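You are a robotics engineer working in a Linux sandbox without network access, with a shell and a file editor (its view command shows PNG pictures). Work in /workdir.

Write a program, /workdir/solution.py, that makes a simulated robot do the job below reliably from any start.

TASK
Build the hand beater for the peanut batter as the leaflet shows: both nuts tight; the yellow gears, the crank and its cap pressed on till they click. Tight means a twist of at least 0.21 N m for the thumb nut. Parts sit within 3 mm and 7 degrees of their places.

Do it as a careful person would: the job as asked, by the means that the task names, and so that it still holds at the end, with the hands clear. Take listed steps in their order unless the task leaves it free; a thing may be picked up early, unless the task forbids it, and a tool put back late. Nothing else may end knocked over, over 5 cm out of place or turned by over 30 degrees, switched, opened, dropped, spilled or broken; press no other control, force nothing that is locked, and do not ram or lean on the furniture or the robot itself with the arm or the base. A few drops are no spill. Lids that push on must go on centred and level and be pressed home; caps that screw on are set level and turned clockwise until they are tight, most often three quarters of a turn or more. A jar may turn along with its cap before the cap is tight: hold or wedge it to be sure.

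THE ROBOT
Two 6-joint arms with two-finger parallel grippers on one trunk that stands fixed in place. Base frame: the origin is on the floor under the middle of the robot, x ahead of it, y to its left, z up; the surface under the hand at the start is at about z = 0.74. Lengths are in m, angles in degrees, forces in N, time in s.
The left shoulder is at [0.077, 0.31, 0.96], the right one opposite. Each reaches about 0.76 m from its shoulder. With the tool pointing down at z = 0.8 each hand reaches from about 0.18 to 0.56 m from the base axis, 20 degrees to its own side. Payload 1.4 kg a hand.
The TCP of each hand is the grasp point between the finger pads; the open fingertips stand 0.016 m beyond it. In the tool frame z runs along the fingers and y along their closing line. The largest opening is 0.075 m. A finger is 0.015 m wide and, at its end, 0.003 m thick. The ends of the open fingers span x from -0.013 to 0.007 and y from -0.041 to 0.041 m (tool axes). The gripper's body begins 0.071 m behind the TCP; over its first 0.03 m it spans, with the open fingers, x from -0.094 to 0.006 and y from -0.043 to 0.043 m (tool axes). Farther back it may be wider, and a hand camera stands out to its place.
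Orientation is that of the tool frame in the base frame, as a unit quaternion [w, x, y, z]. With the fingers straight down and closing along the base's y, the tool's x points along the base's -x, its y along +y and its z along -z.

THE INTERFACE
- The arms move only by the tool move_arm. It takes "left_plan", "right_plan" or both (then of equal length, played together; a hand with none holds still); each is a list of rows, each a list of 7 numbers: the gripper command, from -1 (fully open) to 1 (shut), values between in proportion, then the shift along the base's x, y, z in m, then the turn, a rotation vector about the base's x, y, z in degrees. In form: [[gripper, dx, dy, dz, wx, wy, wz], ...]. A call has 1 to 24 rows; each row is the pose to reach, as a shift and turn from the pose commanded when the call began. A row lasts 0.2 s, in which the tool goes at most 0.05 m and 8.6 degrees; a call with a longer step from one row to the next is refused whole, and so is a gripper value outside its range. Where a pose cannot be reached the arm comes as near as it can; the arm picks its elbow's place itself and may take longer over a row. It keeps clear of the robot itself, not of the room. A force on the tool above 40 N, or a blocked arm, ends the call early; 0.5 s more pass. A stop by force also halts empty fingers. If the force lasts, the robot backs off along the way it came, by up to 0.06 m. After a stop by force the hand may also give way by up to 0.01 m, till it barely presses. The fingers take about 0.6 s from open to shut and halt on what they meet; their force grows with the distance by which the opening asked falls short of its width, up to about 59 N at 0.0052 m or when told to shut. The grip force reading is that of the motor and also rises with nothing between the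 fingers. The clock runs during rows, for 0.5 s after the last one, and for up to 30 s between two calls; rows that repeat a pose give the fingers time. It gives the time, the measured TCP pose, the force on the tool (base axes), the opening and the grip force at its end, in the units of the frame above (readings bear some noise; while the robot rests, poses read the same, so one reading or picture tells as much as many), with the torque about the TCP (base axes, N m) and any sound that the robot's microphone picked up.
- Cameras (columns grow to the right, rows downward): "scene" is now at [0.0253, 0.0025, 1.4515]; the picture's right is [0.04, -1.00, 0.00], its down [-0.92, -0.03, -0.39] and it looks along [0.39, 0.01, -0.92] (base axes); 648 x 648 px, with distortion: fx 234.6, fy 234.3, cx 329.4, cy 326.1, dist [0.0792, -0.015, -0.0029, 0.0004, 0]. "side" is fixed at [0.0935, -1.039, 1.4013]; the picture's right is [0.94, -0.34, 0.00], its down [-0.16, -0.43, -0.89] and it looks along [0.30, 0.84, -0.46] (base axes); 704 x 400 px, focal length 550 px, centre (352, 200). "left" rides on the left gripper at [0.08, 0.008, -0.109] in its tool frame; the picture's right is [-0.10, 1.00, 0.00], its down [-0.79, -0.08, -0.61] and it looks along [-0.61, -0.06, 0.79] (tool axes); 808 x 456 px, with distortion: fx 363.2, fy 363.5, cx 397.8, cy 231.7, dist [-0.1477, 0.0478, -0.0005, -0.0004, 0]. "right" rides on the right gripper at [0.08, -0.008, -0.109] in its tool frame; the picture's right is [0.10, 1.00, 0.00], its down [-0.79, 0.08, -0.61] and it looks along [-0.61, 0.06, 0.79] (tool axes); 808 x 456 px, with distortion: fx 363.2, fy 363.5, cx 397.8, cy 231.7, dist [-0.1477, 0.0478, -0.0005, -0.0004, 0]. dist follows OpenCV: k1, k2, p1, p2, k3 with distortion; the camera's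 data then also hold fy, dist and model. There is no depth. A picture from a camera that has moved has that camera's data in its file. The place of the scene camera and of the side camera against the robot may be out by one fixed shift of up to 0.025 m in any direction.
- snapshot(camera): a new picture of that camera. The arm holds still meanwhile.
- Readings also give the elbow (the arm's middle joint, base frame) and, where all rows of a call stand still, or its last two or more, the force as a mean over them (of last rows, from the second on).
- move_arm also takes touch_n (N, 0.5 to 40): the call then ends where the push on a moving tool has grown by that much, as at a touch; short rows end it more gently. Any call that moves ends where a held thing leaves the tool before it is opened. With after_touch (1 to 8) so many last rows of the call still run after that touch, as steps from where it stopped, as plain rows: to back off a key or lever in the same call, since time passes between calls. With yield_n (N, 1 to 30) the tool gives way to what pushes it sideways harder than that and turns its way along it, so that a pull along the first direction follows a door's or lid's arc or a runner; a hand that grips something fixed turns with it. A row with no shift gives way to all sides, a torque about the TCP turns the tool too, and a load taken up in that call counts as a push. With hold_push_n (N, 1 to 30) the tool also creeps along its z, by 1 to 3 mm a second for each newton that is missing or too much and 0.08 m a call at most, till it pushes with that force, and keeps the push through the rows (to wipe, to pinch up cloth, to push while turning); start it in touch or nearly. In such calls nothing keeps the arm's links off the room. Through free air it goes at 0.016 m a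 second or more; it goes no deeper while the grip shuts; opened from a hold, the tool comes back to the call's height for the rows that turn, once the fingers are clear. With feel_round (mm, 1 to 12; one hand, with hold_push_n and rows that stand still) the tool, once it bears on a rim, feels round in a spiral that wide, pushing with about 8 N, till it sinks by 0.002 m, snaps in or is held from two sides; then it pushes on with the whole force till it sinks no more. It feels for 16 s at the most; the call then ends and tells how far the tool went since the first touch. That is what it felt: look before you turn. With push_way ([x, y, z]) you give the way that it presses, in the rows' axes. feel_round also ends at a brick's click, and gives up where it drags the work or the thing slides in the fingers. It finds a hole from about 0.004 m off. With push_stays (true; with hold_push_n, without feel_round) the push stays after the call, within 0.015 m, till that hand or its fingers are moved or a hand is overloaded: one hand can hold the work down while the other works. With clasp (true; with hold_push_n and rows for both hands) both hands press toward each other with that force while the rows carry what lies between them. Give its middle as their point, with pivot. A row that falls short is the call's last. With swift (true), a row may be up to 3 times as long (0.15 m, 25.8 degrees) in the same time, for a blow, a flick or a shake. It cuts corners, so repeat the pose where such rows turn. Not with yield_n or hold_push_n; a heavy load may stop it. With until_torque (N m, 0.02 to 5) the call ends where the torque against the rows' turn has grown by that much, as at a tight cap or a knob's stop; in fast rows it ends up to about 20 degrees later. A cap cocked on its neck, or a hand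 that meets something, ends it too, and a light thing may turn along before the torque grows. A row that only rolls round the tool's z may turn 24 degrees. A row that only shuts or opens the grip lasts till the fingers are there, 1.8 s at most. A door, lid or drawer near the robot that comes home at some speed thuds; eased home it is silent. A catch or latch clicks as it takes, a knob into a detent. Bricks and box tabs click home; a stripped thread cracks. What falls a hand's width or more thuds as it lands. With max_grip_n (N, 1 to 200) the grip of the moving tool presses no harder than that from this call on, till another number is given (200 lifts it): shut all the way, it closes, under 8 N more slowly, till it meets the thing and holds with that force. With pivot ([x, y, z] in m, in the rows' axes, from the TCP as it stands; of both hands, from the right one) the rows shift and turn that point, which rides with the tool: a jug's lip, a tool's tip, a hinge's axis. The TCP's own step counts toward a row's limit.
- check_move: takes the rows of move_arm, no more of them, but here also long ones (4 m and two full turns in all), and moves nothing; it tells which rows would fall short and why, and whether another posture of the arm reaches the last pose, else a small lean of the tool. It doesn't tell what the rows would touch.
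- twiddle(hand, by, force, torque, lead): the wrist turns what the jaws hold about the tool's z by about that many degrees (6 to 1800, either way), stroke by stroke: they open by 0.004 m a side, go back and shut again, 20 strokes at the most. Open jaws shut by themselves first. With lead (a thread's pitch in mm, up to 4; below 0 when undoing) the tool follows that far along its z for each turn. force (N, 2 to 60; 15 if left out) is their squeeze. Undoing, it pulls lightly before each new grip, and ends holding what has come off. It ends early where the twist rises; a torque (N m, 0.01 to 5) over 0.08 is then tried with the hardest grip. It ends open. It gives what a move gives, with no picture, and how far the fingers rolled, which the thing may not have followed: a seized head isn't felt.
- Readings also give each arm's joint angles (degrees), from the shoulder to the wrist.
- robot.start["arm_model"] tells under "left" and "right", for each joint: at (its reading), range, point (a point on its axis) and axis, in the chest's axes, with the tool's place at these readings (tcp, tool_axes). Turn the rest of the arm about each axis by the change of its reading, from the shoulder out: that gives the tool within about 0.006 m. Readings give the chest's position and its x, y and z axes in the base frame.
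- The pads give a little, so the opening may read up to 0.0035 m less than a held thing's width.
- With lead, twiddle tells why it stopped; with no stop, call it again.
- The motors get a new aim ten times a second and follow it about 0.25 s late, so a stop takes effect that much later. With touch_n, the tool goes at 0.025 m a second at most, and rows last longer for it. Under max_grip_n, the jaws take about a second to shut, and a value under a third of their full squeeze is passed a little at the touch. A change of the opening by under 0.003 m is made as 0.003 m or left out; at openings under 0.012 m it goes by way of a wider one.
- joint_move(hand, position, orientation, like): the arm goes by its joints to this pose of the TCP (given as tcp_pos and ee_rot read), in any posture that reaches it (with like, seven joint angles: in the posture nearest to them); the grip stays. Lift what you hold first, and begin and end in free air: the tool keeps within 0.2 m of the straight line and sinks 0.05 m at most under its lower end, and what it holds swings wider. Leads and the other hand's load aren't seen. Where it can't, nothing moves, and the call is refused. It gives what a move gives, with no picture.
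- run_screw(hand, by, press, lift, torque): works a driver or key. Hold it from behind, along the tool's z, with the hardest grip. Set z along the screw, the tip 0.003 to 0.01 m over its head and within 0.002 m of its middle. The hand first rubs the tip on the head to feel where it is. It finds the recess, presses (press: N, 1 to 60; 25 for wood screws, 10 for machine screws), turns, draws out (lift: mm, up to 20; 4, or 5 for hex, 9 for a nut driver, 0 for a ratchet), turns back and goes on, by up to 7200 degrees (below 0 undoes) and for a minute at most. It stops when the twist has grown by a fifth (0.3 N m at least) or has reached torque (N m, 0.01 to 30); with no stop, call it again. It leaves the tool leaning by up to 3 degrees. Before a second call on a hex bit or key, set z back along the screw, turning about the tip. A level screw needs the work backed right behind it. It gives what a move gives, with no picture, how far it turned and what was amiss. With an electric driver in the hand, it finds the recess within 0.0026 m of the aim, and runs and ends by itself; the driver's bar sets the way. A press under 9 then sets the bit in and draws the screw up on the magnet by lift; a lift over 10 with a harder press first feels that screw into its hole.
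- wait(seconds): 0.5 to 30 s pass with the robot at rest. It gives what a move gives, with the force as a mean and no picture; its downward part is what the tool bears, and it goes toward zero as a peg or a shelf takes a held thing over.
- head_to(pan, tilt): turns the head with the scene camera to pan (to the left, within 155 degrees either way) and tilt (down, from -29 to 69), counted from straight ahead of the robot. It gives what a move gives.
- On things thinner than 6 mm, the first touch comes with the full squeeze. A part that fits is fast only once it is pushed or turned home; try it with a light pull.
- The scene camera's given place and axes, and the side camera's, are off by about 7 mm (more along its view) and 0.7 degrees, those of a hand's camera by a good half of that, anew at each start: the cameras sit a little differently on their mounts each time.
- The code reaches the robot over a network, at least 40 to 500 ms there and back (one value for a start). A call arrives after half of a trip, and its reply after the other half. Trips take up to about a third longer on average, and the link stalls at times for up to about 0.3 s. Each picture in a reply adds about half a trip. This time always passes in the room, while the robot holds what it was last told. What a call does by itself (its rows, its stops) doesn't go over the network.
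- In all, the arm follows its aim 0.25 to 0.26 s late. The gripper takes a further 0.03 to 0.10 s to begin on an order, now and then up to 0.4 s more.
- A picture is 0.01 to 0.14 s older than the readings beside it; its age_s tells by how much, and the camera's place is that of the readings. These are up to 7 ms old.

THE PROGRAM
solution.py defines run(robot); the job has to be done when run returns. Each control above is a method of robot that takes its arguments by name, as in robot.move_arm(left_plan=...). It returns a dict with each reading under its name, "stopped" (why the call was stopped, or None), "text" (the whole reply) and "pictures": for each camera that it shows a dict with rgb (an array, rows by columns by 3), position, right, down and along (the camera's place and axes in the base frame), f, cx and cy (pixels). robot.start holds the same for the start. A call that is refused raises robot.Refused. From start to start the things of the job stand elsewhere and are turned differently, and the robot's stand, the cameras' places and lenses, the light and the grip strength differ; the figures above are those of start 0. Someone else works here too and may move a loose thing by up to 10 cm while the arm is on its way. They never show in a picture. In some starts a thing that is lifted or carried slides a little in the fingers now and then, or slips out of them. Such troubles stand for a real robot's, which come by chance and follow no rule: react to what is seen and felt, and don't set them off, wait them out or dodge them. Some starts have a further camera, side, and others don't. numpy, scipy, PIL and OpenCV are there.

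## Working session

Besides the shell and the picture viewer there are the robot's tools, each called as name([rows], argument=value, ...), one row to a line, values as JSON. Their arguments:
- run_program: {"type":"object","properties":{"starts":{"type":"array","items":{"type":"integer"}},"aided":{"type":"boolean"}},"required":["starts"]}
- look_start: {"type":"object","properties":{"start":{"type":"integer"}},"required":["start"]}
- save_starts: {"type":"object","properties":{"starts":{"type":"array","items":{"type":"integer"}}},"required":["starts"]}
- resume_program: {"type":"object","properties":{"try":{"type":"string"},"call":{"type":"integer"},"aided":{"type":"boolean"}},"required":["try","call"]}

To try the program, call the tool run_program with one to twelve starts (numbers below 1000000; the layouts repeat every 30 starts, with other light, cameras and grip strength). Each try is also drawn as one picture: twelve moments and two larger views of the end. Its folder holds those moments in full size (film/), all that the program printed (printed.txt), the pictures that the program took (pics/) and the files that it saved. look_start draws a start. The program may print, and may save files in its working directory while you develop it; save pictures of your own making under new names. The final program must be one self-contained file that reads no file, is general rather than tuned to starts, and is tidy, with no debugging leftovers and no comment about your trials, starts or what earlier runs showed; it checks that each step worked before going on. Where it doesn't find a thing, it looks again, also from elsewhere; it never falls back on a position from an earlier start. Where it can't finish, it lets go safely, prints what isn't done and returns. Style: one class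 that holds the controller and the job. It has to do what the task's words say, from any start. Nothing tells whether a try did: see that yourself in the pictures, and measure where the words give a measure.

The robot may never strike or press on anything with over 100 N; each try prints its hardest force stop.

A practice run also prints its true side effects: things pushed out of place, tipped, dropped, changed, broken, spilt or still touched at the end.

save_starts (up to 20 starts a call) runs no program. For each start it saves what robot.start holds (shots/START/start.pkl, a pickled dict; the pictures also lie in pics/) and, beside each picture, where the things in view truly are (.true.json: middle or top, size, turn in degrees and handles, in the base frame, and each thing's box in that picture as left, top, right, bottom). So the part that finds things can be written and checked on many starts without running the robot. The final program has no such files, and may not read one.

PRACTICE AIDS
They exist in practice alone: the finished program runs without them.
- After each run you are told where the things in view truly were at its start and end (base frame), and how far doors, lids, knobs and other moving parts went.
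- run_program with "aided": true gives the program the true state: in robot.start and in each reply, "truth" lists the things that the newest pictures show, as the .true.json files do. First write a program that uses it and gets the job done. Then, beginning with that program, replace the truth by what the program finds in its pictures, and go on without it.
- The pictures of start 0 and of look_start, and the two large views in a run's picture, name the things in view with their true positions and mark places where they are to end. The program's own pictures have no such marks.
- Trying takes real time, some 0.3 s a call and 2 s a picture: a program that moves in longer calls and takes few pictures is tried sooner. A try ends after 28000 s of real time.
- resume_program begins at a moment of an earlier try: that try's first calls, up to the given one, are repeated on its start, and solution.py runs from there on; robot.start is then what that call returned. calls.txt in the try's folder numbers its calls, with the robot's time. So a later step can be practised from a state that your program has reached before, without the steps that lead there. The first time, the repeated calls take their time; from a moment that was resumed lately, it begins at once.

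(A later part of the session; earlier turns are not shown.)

run_program(starts=[100,101,102,103,104,105,106,107,108,109,110,116])

```text
start 100: the program ran to its end; ended at 1066 s after 585 calls; force stops 0; side effects: none; picture: runs/026_start100/film.png
truly, at the start (base frame, m): beater stand middle [0.451, 0.059, 0.808], turned -90.0 degrees; beater bowl middle [0.372, 0.383, 0.778], turned -90.0 degrees; gear deck middle [0.558, -0.193, 0.771], turned -90.0 degrees; spacer sleeve middle [0.468, 0.279, 0.781], turned -90.0 degrees; beater whisk middle [0.558, 0.344, 0.795], turned -90.0 degrees; spacer sleeve middle [0.408, 0.278, 0.781], turned -90.0 degrees; beater whisk middle [0.558, 0.279, 0.795], turned -90.0 degrees; large gear middle [0.414, -0.129, 0.778], turned -90.0 degrees; gear bridge middle [0.483, -0.193, 0.767], turned -90.0 degrees; small gear middle [0.339, -0.119, 0.758], turned -90.0 degrees; thumb nut middle [0.34, -0.259, 0.755], turned -90.0 degrees; small gear middle [0.34, -0.189, 0.758], turned -90.0 degrees; thumb nut middle [0.341, -0.319, 0.755], turned -90.0 degrees; beater crank middle [0.415, -0.237, 0.767], turned -90.0 degrees; hub cap middle [0.416, -0.319, 0.755], turned -90.0 degrees; whisk tray middle [0.447, 0.379, 0.778], turned -90.0 degrees
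truly, at the end (base frame, m): beater stand middle [0.451, 0.059, 0.808], turned -90.0 degrees; beater bowl middle [0.452, 0.059, 0.782], turned -132.0 degrees; gear deck middle [0.45, 0.06, 0.831], turned -90.0 degrees; spacer sleeve middle [0.451, 0.14, 0.785], turned -165.0 degrees; beater whisk middle [0.449, 0.022, 0.805], turned -120.0 degrees; spacer sleeve middle [0.451, -0.02, 0.785], turned -164.0 degrees; beater whisk middle [0.45, 0.098, 0.805], turned -118.0 degrees; large gear middle [0.451, 0.059, 0.856], turned -71.0 degrees; gear bridge middle [0.451, 0.058, 0.845], turned -90.0 degrees; small gear middle [0.45, 0.098, 0.846], turned -57.0 degrees; thumb nut middle [0.451, 0.139, 0.871], turned -74.0 degrees; small gear middle [0.449, 0.022, 0.846], turned -61.0 degrees; thumb nut middle [0.451, -0.021, 0.871], turned -81.0 degrees; beater crank middle [0.451, 0.036, 0.894], turned -90.0 degrees; hub cap middle [0.451, 0.059, 0.9], turned -44.0 degrees; whisk tray middle [0.447, 0.379, 0.778], turned -90.0 degrees
Setback: out of place: whisk
The beater is built.

start 101: the program ran to its end; ended at 1361 s after 644 calls; force stops 1, the hardest at 40 N; side effects: none; picture: runs/026_start101/film.png
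truly, at the start (base frame, m): beater stand middle [0.488, 0.058, 0.808], turned -90.0 degrees; beater bowl middle [0.421, 0.383, 0.778], turned -89.0 degrees; gear deck middle [0.605, -0.19, 0.771], turned -90.0 degrees; spacer sleeve middle [0.517, 0.279, 0.781], turned -89.0 degrees; beater whisk middle [0.606, 0.346, 0.795], turned -89.0 degrees; spacer sleeve middle [0.457, 0.279, 0.781], turned -89.0 degrees; beater whisk middle [0.607, 0.281, 0.795], turned -89.0 degrees; large gear middle [0.462, -0.125, 0.778], turned -90.0 degrees; gear bridge middle [0.53, -0.19, 0.767], turned -90.0 degrees; small gear middle [0.387, -0.115, 0.758], turned -90.0 degrees; thumb nut middle [0.387, -0.255, 0.755], turned -90.0 degrees; small gear middle [0.387, -0.185, 0.758], turned -90.0 degrees; thumb nut middle [0.387, -0.315, 0.755], turned -90.0 degrees; beater crank middle [0.462, -0.233, 0.767], turned -90.0 degrees; hub cap middle [0.462, -0.315, 0.755], turned -90.0 degrees; whisk tray middle [0.496, 0.379, 0.778], turned -89.0 degrees
truly, at the end (base frame, m): beater stand middle [0.487, 0.058, 0.808], turned -90.0 degrees; beater bowl middle [0.487, 0.058, 0.782], turned -134.0 degrees; gear deck middle [0.487, 0.057, 0.831], turned -91.0 degrees; spacer sleeve middle [0.488, 0.137, 0.785], turned -164.0 degrees; beater whisk middle [0.486, 0.019, 0.805], turned -144.0 degrees; spacer sleeve middle [0.486, -0.023, 0.785], turned -153.0 degrees; beater whisk middle [0.486, 0.094, 0.805], turned -126.0 degrees; large gear middle [0.487, 0.057, 0.856], turned -70.0 degrees; gear bridge middle [0.488, 0.057, 0.845], turned -91.0 degrees; small gear middle [0.486, 0.094, 0.846], turned -61.0 degrees; thumb nut middle [0.488, 0.137, 0.871], turned -74.0 degrees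; small gear middle [0.486, 0.019, 0.846], turned -60.0 degrees; thumb nut middle [0.487, -0.022, 0.871], turned -89.0 degrees; beater crank middle [0.457, -0.201, 0.758], turned -71.0 degrees; hub cap middle [0.462, -0.315, 0.755], turned -90.0 degrees; whisk tray middle [0.495, 0.379, 0.778], turned -89.0 degrees
Setback: the crank is not in the fingers
Setback: the crank is nowhere to be seen
Setback: the crank is nowhere to be seen
Setback: the crank is nowhere to be seen
Not done: fit a crank, fit a cap

start 102: the program ran to its end; ended at 1202 s after 637 calls; force stops 0; side effects: none; picture: runs/026_start102/film.png
truly, at the start (base frame, m): beater stand middle [0.491, 0.046, 0.808], turned -94.0 degrees; beater bowl middle [0.415, 0.321, 0.778], turned -85.0 degrees; gear deck middle [0.605, -0.24, 0.771], turned -90.0 degrees; spacer sleeve middle [0.518, 0.224, 0.781], turned -85.0 degrees; beater whisk middle [0.603, 0.296, 0.795], turned -85.0 degrees; spacer sleeve middle [0.459, 0.219, 0.781], turned -85.0 degrees; beater whisk middle [0.608, 0.231, 0.795], turned -85.0 degrees; large gear middle [0.462, -0.175, 0.778], turned -90.0 degrees; gear bridge middle [0.53, -0.24, 0.767], turned -90.0 degrees; small gear middle [0.387, -0.165, 0.758], turned -90.0 degrees; thumb nut middle [0.387, -0.305, 0.755], turned -90.0 degrees; small gear middle [0.387, -0.235, 0.758], turned -90.0 degrees; thumb nut middle [0.387, -0.365, 0.755], turned -90.0 degrees; beater crank middle [0.462, -0.283, 0.767], turned -90.0 degrees; hub cap middle [0.462, -0.365, 0.755], turned -90.0 degrees; whisk tray middle [0.49, 0.322, 0.778], turned -85.0 degrees
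truly, at the end (base frame, m): beater stand middle [0.491, 0.045, 0.808], turned -94.0 degrees; beater bowl middle [0.491, 0.045, 0.782], turned -126.0 degrees; gear deck middle [0.49, 0.045, 0.831], turned -94.0 degrees; spacer sleeve middle [0.497, 0.125, 0.785], turned -81.0 degrees; beater whisk middle [0.487, 0.008, 0.805], turned -135.0 degrees; spacer sleeve middle [0.484, -0.035, 0.785], turned -127.0 degrees; beater whisk middle [0.493, 0.082, 0.805], turned -117.0 degrees; large gear middle [0.49, 0.044, 0.857], turned -55.0 degrees; gear bridge middle [0.491, 0.045, 0.845], turned -94.0 degrees; small gear middle [0.487, 0.008, 0.846], turned -65.0 degrees; thumb nut middle [0.497, 0.125, 0.871], turned -69.0 degrees; small gear middle [0.493, 0.082, 0.846], turned -66.0 degrees; thumb nut middle [0.485, -0.035, 0.871], turned -88.0 degrees; beater crank middle [0.489, 0.02, 0.894], turned -94.0 degrees; hub cap middle [0.49, 0.043, 0.901], turned -30.0 degrees; whisk tray middle [0.488, 0.321, 0.778], turned -86.0 degrees
Setback: the whisk is not in the fingers
The beater is built.

start 103: the program ran to its end; ended at 1051 s after 575 calls; force stops 0; side effects: none; picture: runs/026_start103/film.png
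truly, at the start (base frame, m): beater stand middle [0.478, 0.004, 0.808], turned -86.0 degrees; beater bowl middle [0.41, 0.33, 0.778], turned -86.0 degrees; gear deck middle [0.605, -0.24, 0.771], turned -90.0 degrees; spacer sleeve middle [0.512, 0.232, 0.781], turned -86.0 degrees; beater whisk middle [0.597, 0.303, 0.795], turned -86.0 degrees; spacer sleeve middle [0.452, 0.228, 0.781], turned -86.0 degrees; beater whisk middle [0.602, 0.238, 0.795], turned -86.0 degrees; large gear middle [0.462, -0.175, 0.778], turned -90.0 degrees; gear bridge middle [0.53, -0.24, 0.767], turned -90.0 degrees; small gear middle [0.387, -0.165, 0.758], turned -90.0 degrees; thumb nut middle [0.387, -0.305, 0.755], turned -90.0 degrees; small gear middle [0.387, -0.235, 0.758], turned -90.0 degrees; thumb nut middle [0.387, -0.365, 0.755], turned -90.0 degrees; beater crank middle [0.462, -0.283, 0.767], turned -90.0 degrees; hub cap middle [0.462, -0.365, 0.755], turned -90.0 degrees; gear tray middle [0.497, -0.26, 0.749], turned -90.0 degrees
truly, at the end (base frame, m): beater stand middle [0.478, 0.004, 0.808], turned -87.0 degrees; beater bowl middle [0.477, 0.004, 0.782], turned -129.0 degrees; gear deck middle [0.477, 0.004, 0.831], turned -87.0 degrees; spacer sleeve middle [0.473, 0.084, 0.785], turned -146.0 degrees; beater whisk middle [0.479, -0.033, 0.805], turned -132.0 degrees; spacer sleeve middle [0.482, -0.076, 0.785], turned -145.0 degrees; beater whisk middle [0.475, 0.042, 0.805], turned -114.0 degrees; large gear middle [0.478, 0.004, 0.856], turned -68.0 degrees; gear bridge middle [0.478, 0.003, 0.845], turned -87.0 degrees; small gear middle [0.475, 0.042, 0.846], turned -57.0 degrees; thumb nut middle [0.482, -0.076, 0.871], turned -90.0 degrees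; small gear middle [0.479, -0.033, 0.846], turned -87.0 degrees; thumb nut middle [0.473, 0.084, 0.871], turned -70.0 degrees; beater crank middle [0.479, -0.019, 0.894], turned -86.0 degrees; hub cap middle [0.478, 0.004, 0.9], turned -46.0 degrees; whisk tray middle [0.485, 0.33, 0.778], turned -86.0 degrees
The beater is built.

start 104: the program ran to its end; ended at 1119 s after 574 calls; force stops 0; side effects: none; picture: runs/026_start104/film.png
truly, at the start (base frame, m): beater stand middle [0.463, 0.057, 0.808], turned -90.0 degrees; beater bowl middle [0.361, 0.335, 0.778], turned -83.0 degrees; gear deck middle [0.551, -0.193, 0.771], turned -91.0 degrees; spacer sleeve middle [0.468, 0.242, 0.781], turned -83.0 degrees; beater whisk middle [0.549, 0.317, 0.795], turned -83.0 degrees; spacer sleeve middle [0.408, 0.235, 0.781], turned -83.0 degrees; beater whisk middle [0.557, 0.252, 0.795], turned -83.0 degrees; large gear middle [0.409, -0.126, 0.778], turned -91.0 degrees; gear bridge middle [0.476, -0.192, 0.767], turned -91.0 degrees; small gear middle [0.334, -0.115, 0.758], turned -91.0 degrees; thumb nut middle [0.333, -0.255, 0.755], turned -91.0 degrees; small gear middle [0.333, -0.185, 0.758], turned -91.0 degrees; thumb nut middle [0.332, -0.315, 0.755], turned -91.0 degrees; beater crank middle [0.408, -0.234, 0.767], turned -91.0 degrees; hub cap middle [0.407, -0.316, 0.755], turned -91.0 degrees; gear tray middle [0.443, -0.211, 0.749], turned -91.0 degrees
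truly, at the end (base frame, m): beater stand middle [0.462, 0.057, 0.808], turned -90.0 degrees; beater bowl middle [0.463, 0.057, 0.782], turned -127.0 degrees; gear deck middle [0.462, 0.057, 0.831], turned -91.0 degrees; spacer sleeve middle [0.463, 0.137, 0.785], turned -158.0 degrees; beater whisk middle [0.461, 0.019, 0.805], turned -115.0 degrees; spacer sleeve middle [0.461, -0.023, 0.785], turned -128.0 degrees; beater whisk middle [0.462, 0.095, 0.805], turned -109.0 degrees; large gear middle [0.462, 0.056, 0.857], turned -72.0 degrees; gear bridge middle [0.462, 0.056, 0.845], turned -91.0 degrees; small gear middle [0.461, 0.019, 0.846], turned -91.0 degrees; thumb nut middle [0.461, -0.023, 0.871], turned -86.0 degrees; small gear middle [0.462, 0.095, 0.846], turned -91.0 degrees; thumb nut middle [0.463, 0.137, 0.871], turned -74.0 degrees; beater crank middle [0.461, 0.032, 0.894], turned -92.0 degrees; hub cap middle [0.462, 0.055, 0.901], turned -46.0 degrees; whisk tray middle [0.436, 0.339, 0.778], turned -83.0 degrees
The beater is built.

start 105: the program ran to its end; ended at 1115 s after 608 calls; force stops 0; side effects: none; picture: runs/026_start105/film.png
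truly, at the start (base frame, m): beater stand middle [0.495, 0.06, 0.808], turned -88.0 degrees; beater bowl middle [0.425, 0.352, 0.778], turned -89.0 degrees; gear deck middle [0.605, -0.19, 0.771], turned -90.0 degrees; spacer sleeve middle [0.522, 0.25, 0.781], turned -89.0 degrees; beater whisk middle [0.611, 0.317, 0.795], turned -89.0 degrees; spacer sleeve middle [0.462, 0.248, 0.781], turned -89.0 degrees; beater whisk middle [0.612, 0.252, 0.795], turned -89.0 degrees; large gear middle [0.462, -0.125, 0.778], turned -90.0 degrees; gear bridge middle [0.53, -0.19, 0.767], turned -90.0 degrees; small gear middle [0.387, -0.115, 0.758], turned -90.0 degrees; thumb nut middle [0.387, -0.255, 0.755], turned -90.0 degrees; small gear middle [0.387, -0.185, 0.758], turned -90.0 degrees; thumb nut middle [0.387, -0.315, 0.755], turned -90.0 degrees; beater crank middle [0.462, -0.233, 0.767], turned -90.0 degrees; hub cap middle [0.462, -0.315, 0.755], turned -90.0 degrees; gear tray middle [0.497, -0.21, 0.749], turned -90.0 degrees
truly, at the end (base frame, m): beater stand middle [0.495, 0.06, 0.808], turned -88.0 degrees; beater bowl middle [0.495, 0.06, 0.782], turned -117.0 degrees; gear deck middle [0.495, 0.059, 0.831], turned -89.0 degrees; spacer sleeve middle [0.492, 0.14, 0.785], turned -165.0 degrees; beater whisk middle [0.494, 0.096, 0.805], turned -132.0 degrees; spacer sleeve middle [0.497, -0.02, 0.785], turned -165.0 degrees; beater whisk middle [0.496, 0.021, 0.805], turned -147.0 degrees; large gear middle [0.495, 0.059, 0.857], turned -70.0 degrees; gear bridge middle [0.495, 0.059, 0.845], turned -89.0 degrees; small gear middle [0.496, 0.021, 0.846], turned -89.0 degrees; thumb nut middle [0.497, -0.02, 0.871], turned -87.0 degrees; small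 gear middle [0.494, 0.096, 0.846], turned -59.0 degrees; thumb nut middle [0.493, 0.14, 0.871], turned -69.0 degrees; beater crank middle [0.496, 0.035, 0.894], turned -88.0 degrees; hub cap middle [0.495, 0.058, 0.901], turned -45.0 degrees; whisk tray middle [0.491, 0.354, 0.778], turned -90.0 degrees
The beater is built.

start 106: the program ran to its end; ended at 1104 s after 546 calls; force stops 0; side effects: none; picture: runs/026_start106/film.png
truly, at the start (base frame, m): beater stand middle [0.482, 0.011, 0.808], turned -90.0 degrees; beater bowl middle [0.417, 0.3, 0.778], turned -94.0 degrees; gear deck middle [0.605, -0.24, 0.771], turned -90.0 degrees; spacer sleeve middle [0.505, 0.189, 0.781], turned -94.0 degrees; beater whisk middle [0.599, 0.248, 0.795], turned -94.0 degrees; spacer sleeve middle [0.445, 0.193, 0.781], turned -94.0 degrees; beater whisk middle [0.595, 0.183, 0.795], turned -94.0 degrees; large gear middle [0.462, -0.175, 0.778], turned -90.0 degrees; gear bridge middle [0.53, -0.24, 0.767], turned -90.0 degrees; small gear middle [0.387, -0.165, 0.758], turned -90.0 degrees; thumb nut middle [0.387, -0.305, 0.755], turned -90.0 degrees; small gear middle [0.387, -0.235, 0.758], turned -90.0 degrees; thumb nut middle [0.387, -0.365, 0.755], turned -90.0 degrees; beater crank middle [0.462, -0.283, 0.767], turned -90.0 degrees; hub cap middle [0.462, -0.365, 0.755], turned -90.0 degrees; whisk tray middle [0.491, 0.29, 0.778], turned -94.0 degrees
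truly, at the end (base frame, m): beater stand middle [0.482, 0.011, 0.808], turned -91.0 degrees; beater bowl middle [0.482, 0.011, 0.782], turned -124.0 degrees; gear deck middle [0.481, 0.01, 0.831], turned -91.0 degrees; spacer sleeve middle [0.482, 0.09, 0.785], turned -153.0 degrees; beater whisk middle [0.482, 0.048, 0.805], turned -124.0 degrees; spacer sleeve middle [0.481, -0.069, 0.785], turned -155.0 degrees; beater whisk middle [0.48, -0.027, 0.805], turned -122.0 degrees; large gear middle [0.481, 0.01, 0.857], turned -74.0 degrees; gear bridge middle [0.482, 0.01, 0.845], turned -91.0 degrees; small gear middle [0.48, -0.027, 0.846], turned -91.0 degrees; thumb nut middle [0.481, -0.069, 0.871], turned -87.0 degrees; small gear middle [0.482, 0.048, 0.846], turned -59.0 degrees; thumb nut middle [0.482, 0.091, 0.871], turned -58.0 degrees; beater crank middle [0.481, -0.014, 0.894], turned -91.0 degrees; hub cap middle [0.481, 0.009, 0.9], turned -44.0 degrees; whisk tray middle [0.491, 0.29, 0.778], turned -94.0 degrees
The beater is built.

start 107: the program ran to its end; ended at 1274 s after 617 calls; force stops 0; side effects: none; picture: runs/026_start107/film.png
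truly, at the start (base frame, m): beater stand middle [0.507, 0.073, 0.808], turned -75.0 degrees; beater bowl middle [0.413, 0.375, 0.778], turned -91.0 degrees; gear deck middle [0.605, -0.19, 0.771], turned -90.0 degrees; spacer sleeve middle [0.507, 0.269, 0.781], turned -91.0 degrees; beater whisk middle [0.597, 0.333, 0.795], turned -91.0 degrees; spacer sleeve middle [0.447, 0.269, 0.781], turned -91.0 degrees; beater whisk middle [0.597, 0.268, 0.795], turned -91.0 degrees; large gear middle [0.462, -0.125, 0.778], turned -90.0 degrees; gear bridge middle [0.53, -0.19, 0.767], turned -90.0 degrees; small gear middle [0.387, -0.115, 0.758], turned -90.0 degrees; thumb nut middle [0.387, -0.255, 0.755], turned -90.0 degrees; small gear middle [0.387, -0.185, 0.758], turned -90.0 degrees; thumb nut middle [0.387, -0.315, 0.755], turned -90.0 degrees; beater crank middle [0.462, -0.233, 0.767], turned -90.0 degrees; hub cap middle [0.462, -0.315, 0.755], turned -90.0 degrees; whisk tray middle [0.487, 0.369, 0.778], turned -91.0 degrees
truly, at the end (base frame, m): beater stand middle [0.507, 0.072, 0.808], turned -76.0 degrees; beater bowl middle [0.508, 0.073, 0.782], turned -120.0 degrees; gear deck middle [0.506, 0.071, 0.831], turned -76.0 degrees; spacer sleeve middle [0.488, 0.149, 0.785], turned -152.0 degrees; beater whisk middle [0.515, 0.034, 0.805], turned -125.0 degrees; spacer sleeve middle [0.525, -0.005, 0.785], turned -151.0 degrees; beater whisk middle [0.497, 0.108, 0.805], turned -107.0 degrees; large gear middle [0.507, 0.071, 0.857], turned -78.0 degrees; gear bridge middle [0.507, 0.071, 0.845], turned -76.0 degrees; small gear middle [0.515, 0.034, 0.846], turned -79.0 degrees; thumb nut middle [0.487, 0.15, 0.871], turned -66.0 degrees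; small gear middle [0.497, 0.108, 0.846], turned -45.0 degrees; thumb nut middle [0.526, -0.006, 0.871], turned -83.0 degrees; beater crank middle [0.513, 0.048, 0.894], turned -74.0 degrees; hub cap middle [0.507, 0.07, 0.9], turned -45.0 degrees; whisk tray middle [0.487, 0.369, 0.778], turned -91.0 degrees
Setback: the whisk is no longer where it was seen
The beater is built.

start 108: the program ran to its end; ended at 1061 s after 586 calls; force stops 0; side effects: none; picture: runs/026_start108/film.png
truly, at the start (base frame, m): beater stand middle [0.499, 0.077, 0.808], turned -101.0 degrees; beater bowl middle [0.419, 0.368, 0.778], turned -92.0 degrees; gear deck middle [0.605, -0.19, 0.771], turned -90.0 degrees; spacer sleeve middle [0.511, 0.26, 0.781], turned -92.0 degrees; beater whisk middle [0.603, 0.322, 0.795], turned -92.0 degrees; spacer sleeve middle [0.451, 0.262, 0.781], turned -92.0 degrees; beater whisk middle [0.601, 0.257, 0.795], turned -92.0 degrees; large gear middle [0.462, -0.125, 0.778], turned -90.0 degrees; gear bridge middle [0.53, -0.19, 0.767], turned -90.0 degrees; small gear middle [0.387, -0.115, 0.758], turned -90.0 degrees; thumb nut middle [0.387, -0.255, 0.755], turned -90.0 degrees; small gear middle [0.387, -0.185, 0.758], turned -90.0 degrees; thumb nut middle [0.387, -0.315, 0.755], turned -90.0 degrees; beater crank middle [0.462, -0.233, 0.767], turned -90.0 degrees; hub cap middle [0.462, -0.315, 0.755], turned -90.0 degrees; whisk tray middle [0.494, 0.36, 0.778], turned -92.0 degrees
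truly, at the end (base frame, m): beater stand middle [0.498, 0.077, 0.808], turned -101.0 degrees; beater bowl middle [0.498, 0.077, 0.782], turned -136.0 degrees; gear deck middle [0.498, 0.076, 0.831], turned -101.0 degrees; spacer sleeve middle [0.513, 0.156, 0.785], turned -107.0 degrees; beater whisk middle [0.505, 0.113, 0.805], turned -135.0 degrees; spacer sleeve middle [0.483, -0.002, 0.785], turned -153.0 degrees; beater whisk middle [0.491, 0.04, 0.805], turned -122.0 degrees; large gear middle [0.498, 0.076, 0.857], turned -82.0 degrees; gear bridge middle [0.499, 0.076, 0.845], turned -101.0 degrees; small gear middle [0.491, 0.04, 0.846], turned -70.0 degrees; thumb nut middle [0.514, 0.155, 0.871], turned -68.0 degrees; small gear middle [0.505, 0.113, 0.846], turned -71.0 degrees; thumb nut middle [0.483, -0.002, 0.871], turned -103.0 degrees; beater crank middle [0.493, 0.052, 0.894], turned -101.0 degrees; hub cap middle [0.498, 0.075, 0.901], turned -44.0 degrees; whisk tray middle [0.494, 0.36, 0.778], turned -92.0 degrees
Setback: the bowl is not in the fingers
The beater is built.

start 109: the program ran to its end; ended at 1155 s after 631 calls; force stops 0; side effects: none; picture: runs/026_start109/film.png
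truly, at the start (base frame, m): beater stand middle [0.473, 0.086, 0.808], turned -83.0 degrees; beater bowl middle [0.366, 0.375, 0.778], turned -87.0 degrees; gear deck middle [0.555, -0.19, 0.771], turned -90.0 degrees; spacer sleeve middle [0.466, 0.274, 0.781], turned -87.0 degrees; beater whisk middle [0.553, 0.343, 0.795], turned -87.0 degrees; spacer sleeve middle [0.406, 0.271, 0.781], turned -87.0 degrees; beater whisk middle [0.556, 0.278, 0.795], turned -87.0 degrees; large gear middle [0.412, -0.125, 0.778], turned -90.0 degrees; gear bridge middle [0.48, -0.19, 0.767], turned -90.0 degrees; small gear middle [0.337, -0.115, 0.758], turned -90.0 degrees; thumb nut middle [0.337, -0.255, 0.755], turned -90.0 degrees; small gear middle [0.337, -0.185, 0.758], turned -90.0 degrees; thumb nut middle [0.337, -0.315, 0.755], turned -90.0 degrees; beater crank middle [0.412, -0.233, 0.767], turned -90.0 degrees; hub cap middle [0.412, -0.315, 0.755], turned -90.0 degrees; gear tray middle [0.447, -0.21, 0.749], turned -90.0 degrees
truly, at the end (base frame, m): beater stand middle [0.472, 0.086, 0.808], turned -84.0 degrees; beater bowl middle [0.473, 0.085, 0.782], turned -117.0 degrees; gear deck middle [0.472, 0.085, 0.831], turned -84.0 degrees; spacer sleeve middle [0.463, 0.165, 0.785], turned -164.0 degrees; beater whisk middle [0.476, 0.048, 0.805], turned -117.0 degrees; spacer sleeve middle [0.481, 0.006, 0.785], turned -148.0 degrees; beater whisk middle [0.468, 0.123, 0.805], turned -104.0 degrees; large gear middle [0.472, 0.085, 0.857], turned -85.0 degrees; gear bridge middle [0.472, 0.085, 0.845], turned -84.0 degrees; small gear middle [0.468, 0.123, 0.846], turned -84.0 degrees; thumb nut middle [0.481, 0.006, 0.871], turned -81.0 degrees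; small gear middle [0.476, 0.048, 0.846], turned -84.0 degrees; thumb nut middle [0.463, 0.165, 0.871], turned -76.0 degrees; beater crank middle [0.475, 0.061, 0.894], turned -84.0 degrees; hub cap middle [0.472, 0.084, 0.9], turned -45.0 degrees; whisk tray middle [0.441, 0.373, 0.778], turned -87.0 degrees
Setback: the nut does not come tight on the bridge
The beater is built.

start 110: the program ran to its end; ended at 1124 s after 608 calls; force stops 0; side effects: none; picture: runs/026_start110/film.png
truly, at the start (base frame, m): beater stand middle [0.481, 0.066, 0.808], turned -92.0 degrees; beater bowl middle [0.412, 0.374, 0.778], turned -87.0 degrees; gear deck middle [0.605, -0.19, 0.771], turned -90.0 degrees; spacer sleeve middle [0.512, 0.274, 0.781], turned -87.0 degrees; beater whisk middle [0.599, 0.344, 0.795], turned -87.0 degrees; spacer sleeve middle [0.452, 0.271, 0.781], turned -87.0 degrees; beater whisk middle [0.602, 0.279, 0.795], turned -87.0 degrees; large gear middle [0.462, -0.125, 0.778], turned -90.0 degrees; gear bridge middle [0.53, -0.19, 0.767], turned -90.0 degrees; small gear middle [0.387, -0.115, 0.758], turned -90.0 degrees; thumb nut middle [0.387, -0.255, 0.755], turned -90.0 degrees; small gear middle [0.387, -0.185, 0.758], turned -90.0 degrees; thumb nut middle [0.387, -0.315, 0.755], turned -90.0 degrees; beater crank middle [0.462, -0.233, 0.767], turned -90.0 degrees; hub cap middle [0.462, -0.315, 0.755], turned -90.0 degrees; whisk tray middle [0.487, 0.373, 0.778], turned -87.0 degrees
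truly, at the end (base frame, m): beater stand middle [0.48, 0.066, 0.808], turned -93.0 degrees; beater bowl middle [0.481, 0.065, 0.782], turned -132.0 degrees; gear deck middle [0.479, 0.066, 0.831], turned -93.0 degrees; spacer sleeve middle [0.484, 0.145, 0.785], turned -162.0 degrees; beater whisk middle [0.478, 0.028, 0.805], turned -140.0 degrees; spacer sleeve middle [0.475, -0.014, 0.785], turned -147.0 degrees; beater whisk middle [0.481, 0.104, 0.805], turned -112.0 degrees; large gear middle [0.48, 0.065, 0.857], turned -74.0 degrees; gear bridge middle [0.48, 0.065, 0.845], turned -93.0 degrees; small gear middle [0.478, 0.028, 0.846], turned -89.0 degrees; thumb nut middle [0.484, 0.146, 0.871], turned -65.0 degrees; small gear middle [0.481, 0.104, 0.846], turned -61.0 degrees; thumb nut middle [0.476, -0.014, 0.871], turned -81.0 degrees; beater crank middle [0.478, 0.042, 0.894], turned -93.0 degrees; hub cap middle [0.48, 0.065, 0.901], turned -44.0 degrees; whisk tray middle [0.486, 0.373, 0.778], turned -87.0 degrees
The beater is built.

start 116: the program ran to its end; ended at 1231 s after 727 calls; force stops 0; side effects: none; picture: runs/026_start116/film.png
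truly, at the start (base frame, m): beater stand middle [0.506, 0.073, 0.808], turned -69.0 degrees; beater bowl middle [0.413, 0.361, 0.778], turned -86.0 degrees; gear deck middle [0.605, -0.19, 0.771], turned -90.0 degrees; spacer sleeve middle [0.515, 0.264, 0.781], turned -86.0 degrees; beater whisk middle [0.6, 0.336, 0.795], turned -86.0 degrees; spacer sleeve middle [0.456, 0.259, 0.781], turned -86.0 degrees; beater whisk middle [0.605, 0.271, 0.795], turned -86.0 degrees; large gear middle [0.462, -0.125, 0.778], turned -90.0 degrees; gear bridge middle [0.53, -0.19, 0.767], turned -90.0 degrees; small gear middle [0.387, -0.115, 0.758], turned -90.0 degrees; thumb nut middle [0.387, -0.255, 0.755], turned -90.0 degrees; small gear middle [0.387, -0.185, 0.758], turned -90.0 degrees; thumb nut middle [0.387, -0.315, 0.755], turned -90.0 degrees; beater crank middle [0.462, -0.233, 0.767], turned -90.0 degrees; hub cap middle [0.462, -0.315, 0.755], turned -90.0 degrees; whisk tray middle [0.488, 0.362, 0.778], turned -86.0 degrees
truly, at the end (base frame, m): beater stand middle [0.504, 0.072, 0.808], turned -69.0 degrees; beater bowl middle [0.504, 0.072, 0.782], turned -115.0 degrees; gear deck middle [0.504, 0.072, 0.831], turned -69.0 degrees; spacer sleeve middle [0.476, 0.147, 0.785], turned -144.0 degrees; beater whisk middle [0.492, 0.107, 0.805], turned -111.0 degrees; spacer sleeve middle [0.533, -0.002, 0.785], turned -132.0 degrees; beater whisk middle [0.517, 0.037, 0.805], turned -113.0 degrees; large gear middle [0.505, 0.072, 0.856], turned -70.0 degrees; gear bridge middle [0.505, 0.071, 0.845], turned -69.0 degrees; small gear middle [0.492, 0.107, 0.846], turned -68.0 degrees; thumb nut middle [0.476, 0.147, 0.871], turned -69.0 degrees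; small gear middle [0.517, 0.037, 0.846], turned -68.0 degrees; thumb nut middle [0.533, -0.003, 0.871], turned -77.0 degrees; beater crank middle [0.514, 0.051, 0.894], turned -66.0 degrees; hub cap middle [0.505, 0.072, 0.9], turned -45.0 degrees; whisk tray middle [0.487, 0.362, 0.778], turned -86.0 degrees
Setback: the whisk is no longer where it was seen
The beater is built.
```

```bash
cd /workdir && mkdir -p old/026 && cp solution.py old/026/solution.py && cp -r src old/026/ && ls runs/026_start101 && ls runs/026_start101/pics | wc -l && grep -nE "stop|force|left the tool" runs/026_start101/calls.txt | cut -c1-260 | head -20; sed -n 1,6p runs/026_start101/calls.txt | cut -c1-200
```

```text
calls.txt
film
film.png
pics
printed.txt
solution.py
442
1 2.5 s move_arm
2 4.9 s move_arm
3 5.0 s snapshot
4 9.8 s snapshot
5 10.1 s snapshot
6 42.1 s move_arm
```

View /workdir/runs/026_start101/film.png

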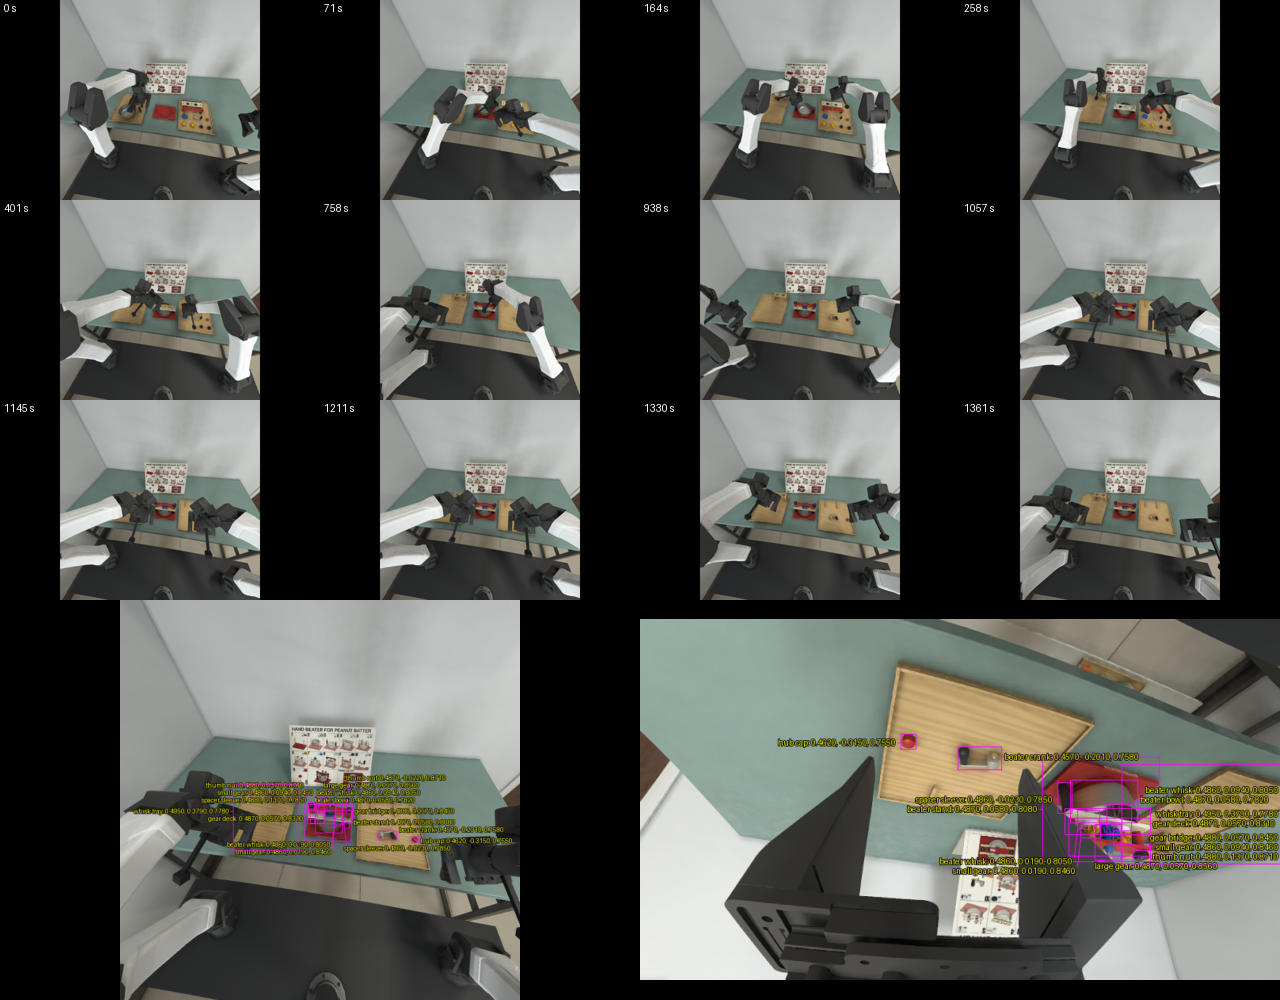

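```bash
cd /workdir && sed -n 24,200p src/a_math.py && cat src/b_solids.py src/e_arm.py
```

```text
def rotvec(matrix):
    return Rotation.from_matrix(matrix[:3, :3]).as_rotvec()


def pose(place=(0, 0, 0), turn=None):
    matrix = np.eye(4)
    matrix[:3, 3] = place
    if turn is not None:
        matrix[:3, :3] = turn
    return matrix


def level(place, yaw=0.0):
    return pose(place, rot(UP * yaw))


def yaw_of(matrix):
    return np.arctan2(matrix[1, 0] - matrix[0, 1], matrix[0, 0] + matrix[1, 1])


def tilt_of(matrix):
    return np.arccos(np.clip(matrix[2, 2], -1, 1))


def upright(matrix):
    return level(matrix[:3, 3], yaw_of(matrix))


def wrap(angle, period=2 * np.pi):
    return (angle + period / 2) % period - period / 2


def snapped(angle, phase, period):
    """The angle nearest to this one among phase plus any number of periods."""
    return angle + wrap(phase - angle, period) if period else angle


def apply(matrix, points):
    return np.asarray(points) @ matrix[:3, :3].T + matrix[:3, 3]


def shifted(matrix, shift):
    return pose(matrix[:3, 3] + shift, matrix[:3, :3])


def nudged(matrix, step):
    """The pose shifted by step[:3] and turned about its own origin by step[3:]."""
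    return pose(matrix[:3, 3] + step[:3], rot(step[3:]) @ matrix[:3, :3])


def gap(goal, matrix):
    """The step that nudges a pose to the goal."""
    return np.r_[goal[:3, 3] - matrix[:3, 3], rotvec(goal[:3, :3] @ matrix[:3, :3].T)]


def between(poses, shift, turn):
    """The way from the first pose through the others, in steps no longer than these."""
    path = []
    for last, goal in zip(poses, poses[1:]):
        step = gap(goal, last)
        count = int(max(norm(step[:3]) / shift, norm(step[3:]) / turn)) + 1
        path += [nudged(last, step * (k + 1) / count) for k in range(count)]
    return path


def tool_pose(place, heading, lean, roll=0.0):
    """Fingers down, then leant so that they point forward along the heading."""
    return pose(place, rot(UP * heading) @ rot([roll, 0, 0]) @ rot([0, np.pi - lean, 0]))


def heading_of(tool):
    return np.arctan2(-tool[0, 1], tool[1, 1])


def lever(arm):
    """Carries a twist over to a point that lies this far from where it was given."""
    carry = np.eye(6)
    carry[:3, 3:] = np.cross(np.eye(3), arm).T
    return carry


def spread(millimetres, degrees):
    return np.r_[np.broadcast_to(millimetres, 3) * MM, np.broadcast_to(degrees, 3) * DEG]


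# ---------------------------------------------------------------- convex solids (drawn in mm)

def lathe(profile, x=0.0, y=0.0, sides=32):
    angle = np.arange(sides) * 2 * np.pi / sides
    return np.vstack([np.c_[x + r * np.cos(angle), y + r * np.sin(angle), np.full(sides, z)]
                      for r, z in profile])


def rod(radius, low, high, x=0.0, y=0.0, sides=32):
    return lathe([(radius, low), (radius, high)], x, y, sides)


def prism(corners, low, high):
    return np.array([(x, y, z) for z in (low, high) for x, y in corners], float)


def box(x0, x1, y0, y1, low, high):
    return prism([(x0, y0), (x1, y0), (x1, y1), (x0, y1)], low, high)


def slab(half_x, half_y, high, radius):
    """A box on the origin with all its edges rounded."""
    ball = lathe([(radius * np.cos(a), radius * np.sin(a)) for a in np.radians([0, 30, 60, 89])], sides=12)
    corner = ball[np.all(ball[:, :2] > -1e-6, 1)] + np.array([half_x, half_y, high / 2]) - radius
    return np.vstack([corner * sign for sign in box(-1, 1, -1, 1, -1, 1)]) + UP * high / 2


def around(points, count):
    return [points @ rot(UP * 2 * np.pi * k / count).T for k in range(count)]


def teeth(count, flank, low, high):
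    return around(prism([(r, side * w) for r, w in flank for side in (-1, 1)], low, high), count)


def solid(paint, points, *holes):
    """The hull of the points less the holes, with its planes and points strewn along its edges."""
    points = np.asarray(points, float) * MM
    hull = ConvexHull(points)
    face = np.repeat(np.arange(len(hull.simplices)), 3)
    other = hull.neighbors.ravel()
    ends = np.stack([np.roll(hull.simplices, k, axis=1).ravel() for k in (1, 2)], 1)
    bend = np.sum(hull.equations[face, :3] * hull.equations[other, :3], 1)
    real = np.flatnonzero((face < other) & (bend < 0.99999))
    centre = (points.min(0) + points.max(0)) / 2
    radius = norm(points - centre, axis=1).max()
    span = points[ends[:, 1]] - points[ends[:, 0]]
    counts = np.ceil(norm(span[real], axis=1) / np.clip(radius / 30, MM, 4 * MM)).astype(int)
    edge, count = np.repeat(real, counts), np.repeat(counts, counts)
    share = (np.arange(len(edge)) - np.repeat(np.cumsum(counts) - counts, counts) + 0.5) / count
    distinct = np.unique(np.round(hull.equations, 5) + 0.0, axis=0, return_index=True)[1]
    return Rec(paint=paint, corners=points, centre=centre, radius=radius, planes=hull.equations[distinct],
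               ends=ends[edge], share=share,  # DEV
               spots=points[ends[edge, 0]] + share[:, None] * span[edge], runs=span[edge] / count[:, None],
               sides=np.stack([hull.equations[face[edge]], hull.equations[other[edge]]]),
               crease=bend[edge] < 0.55, lot=np.arange(len(edge)) * 0.618034 % 1,
               holes=[solid(paint, hole) for hole in holes])


def passage(piece, eye, rays):
    """Where rays enter and leave a hull, and through which of its planes."""
    rate = rays @ piece.planes[:, :3].T
    rate[rate == 0] = 1e-12
    reach = -(piece.planes[:, :3] @ eye + piece.planes[:, 3]) / rate
    into, out = np.where(rate < 0, reach, -np.inf), np.where(rate > 0, reach, np.inf)
    first, last, rows = into.argmax(1), out.argmin(1), np.arange(len(rays))
    return into[rows, first], out[rows, last], first, last


def cast(placed, eye, rays):
    """What unit rays from the eye meet first among (solids, pose) pairs."""
    hit = Rec(depth=np.full(len(rays), 9.0), owner=np.full(len(rays), -1),
              paint=np.full(len(rays), ANY), normal=np.zeros((len(rays), 3)))
    for number, (pieces, matrix) in enumerate(placed):
        origin, ways = apply(inv(matrix), eye), rays @ matrix[:3, :3]
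        for piece in pieces:
            toward = piece.centre - origin
            clear = toward @ toward - piece.radius ** 2
            near = np.flatnonzero(ways @ toward > (np.sqrt(clear) if clear > 0 else -9))
            if not len(near):
                continue
            enter, leave, plane, _ = passage(piece, origin, ways[near])
            met = (enter < leave) & (enter > 0) & (enter < hit.depth[near])
            near, enter, leave, normal = near[met], enter[met], leave[met], piece.planes[plane[met], :3]
            for hole in piece.holes if len(near) else ():
                begin, end, _, plane = passage(hole, origin, ways[near])
                inside = (begin < enter + 1e-6) & (end > enter)
                enter[inside], normal[inside] = end[inside], -hole.planes[plane[inside], :3]
            met = (enter < leave - 1e-6) & (enter < hit.depth[near])
            near = near[met]
            hit.depth[near], hit.owner[near], hit.paint[near] = enter[met], number, piece.paint
            hit.normal[near] = normal[met] @ matrix[:3, :3].T
    return hit


def clearance(ones, others, most=0.03):
    """About the least distance between two lists of (solids, pose) pairs."""
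    ones, others = ([(piece, matrix) for pieces, matrix in placed for piece in pieces]
                    for placed in (ones, others))
    a, b = (np.array([[*apply(matrix, piece.centre), piece.radius] for piece, matrix in placed])
            for placed in (ones, others))
    apart = norm(a[:, None, :3] - b[:, :3], axis=2) - a[:, None, 3] - b[:, 3]
    for i, j in sorted(np.argwhere(apart < most).tolist(), key=lambda pair: apart[tuple(pair)]):
        for (piece, matrix), (other, there) in ((ones[i], others[j]), (others[j], ones[i])):
            if apart[i, j] < most:
                points = apply(inv(there) @ matrix, piece.spots)
                points = points[norm(points - other.centre, axis=1) < other.radius + most]
                most = (points @ other.planes[:, :3].T + other.planes[:, 3]).max(1).min(initial=most)
    return most


# ---------------------------------------------------------------- an arm's kinematics

JOINTS = [0, 1, 3, 4, 5, 6]
STIFFNESS = np.array([77.0, 77, 72, 10, 9, 9])
STRETCHED = 22 * DEG
DOWN = -np.eye(6)[2]
MOUNTS = {"left": pose([0.0801, 0.0079, -0.109], rot(np.radians([-28.41, -31.39, 91.77]))),
          "right": pose([0.0801, -0.0079, -0.1085], rot(np.radians([-30.55, -27.74, 81.1])))}


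def arm_model(start, name):
    model, chest = start["arm_model"][name], np.array(start["chest position"])
    axes = np.array(model["axis"])[JOINTS]
    u, _, vt = np.linalg.svd(np.array(model["tool_axes"]).T)
    return Rec(at=np.radians(model["at"])[JOINTS], limits=np.radians(model["range"])[JOINTS].T,
               points=np.array(model["point"])[JOINTS] + chest, axes=axes / norm(axes, axis=1)[:, None],
               tool=pose(model["tcp"] + chest, u @ vt))


def bearing(hand, place):
    """The heading from a hand's shoulder to a place."""
    return np.arctan2(*(place[:2, 3] - hand.arm.points[0, :2])[::-1])


def forward(arm, joints):
    """The tool's pose, its Jacobian and a point on each joint's axis."""
    link, axes, points = np.eye(4), [], []
    for axis, point, angle in zip(arm.axes, arm.points, joints - arm.at):
        axes.append(link[:3, :3] @ axis)
        points.append(apply(link, point))
        turn = rot(axis * angle)
        link = link @ pose(point - turn @ point, turn)
    tool, axes, points = link @ arm.tool, np.array(axes), np.array(points)
    return tool, np.c_[np.cross(axes, tool[:3, 3] - points), axes].T, points


def inverse(arm, goal):
    """The joint angles for a pose, and how far they stay from their limits (-1 if out of reach)."""
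    joints = np.radians([0, 30, 80, 40, 90, 0])
    weight = np.array([1, 1, 1, 0.2, 0.2, 0.2])
    for _ in range(30):
        tool, jacobian, _ = forward(arm, joints)
        miss, jacobian = gap(goal, tool) * weight, jacobian * weight[:, None]
        if norm(miss) < 1e-4:
            return joints, min(*joints - arm.limits[0], *arm.limits[1] - joints, (joints[2] - STRETCHED) / 3)
        step = np.linalg.solve(jacobian.T @ jacobian + 1e-5 * np.eye(6), jacobian.T @ miss)
        joints = np.clip(joints + step * min(1, 0.5 / np.abs(step).max()), *arm.limits)
    return joints, -1.0


ARM_DOUBT = np.r_[np.array([0.7, 0.7, 0.8, 3.5, 1.8, 1.8]) * DEG, np.array([0.05, 0.07, 0.25, 0.4]) * DEG,
                  [1 * MM] * 3, [0.4 * DEG] * 3, 14 * MM, 4 * MM, 4 * MM, [0.6 * DEG] * 3]
ARM_ERRORS = np.r_[np.zeros(6), np.array([0.08, 0.13, 0.6, 1.2]) * DEG, np.zeros(12)]
BACKLASH = 0.12 * DEG
PLAY = np.r_[0.07 * DEG, [0.5 * MM] * 3, [0.13 * DEG] * 3]


def error_basis(arm, joints):
    """How the true tool strays from the read one with each joint's offset and sag, with the seats
    of the tool and the shoulder, and with the play in the first joint and in all the rest."""
    tool, jacobian, points = forward(arm, joints)
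    weights = [((points[1] + points[2]) / 2, 11.8), ((points[2] + points[3]) / 2, 9.8), (points[4], 4.4),
               (points[5], 3.9), (apply(tool, [-0.044, 0, -0.09]), 6.9)]
    load = [sum(jacobian[3:, k] @ np.cross(centre - points[k], -UP * weight)
                for centre, weight in weights[k - 1:]) for k in range(1, 5)]
    return np.c_[jacobian, jacobian[:, 1:5] * load, block_diag(tool[:3, :3], tool[:3, :3]),
                 lever(tool[:3, 3] - points[0]), jacobian[:, 0], np.eye(6)]


def skeleton(arm, tool):
    """Points along an arm, from the shoulder to the fingers and on to the camera."""
    knots = np.vstack([forward(arm, inverse(arm, tool)[0])[2][1:],
                       apply(tool, [[-0.044, 0, -0.08], [-0.01, 0, -0.02], [0.06, 0, -0.12]])])
    return np.vstack(np.linspace(knots[:-1], knots[1:], 8))
```

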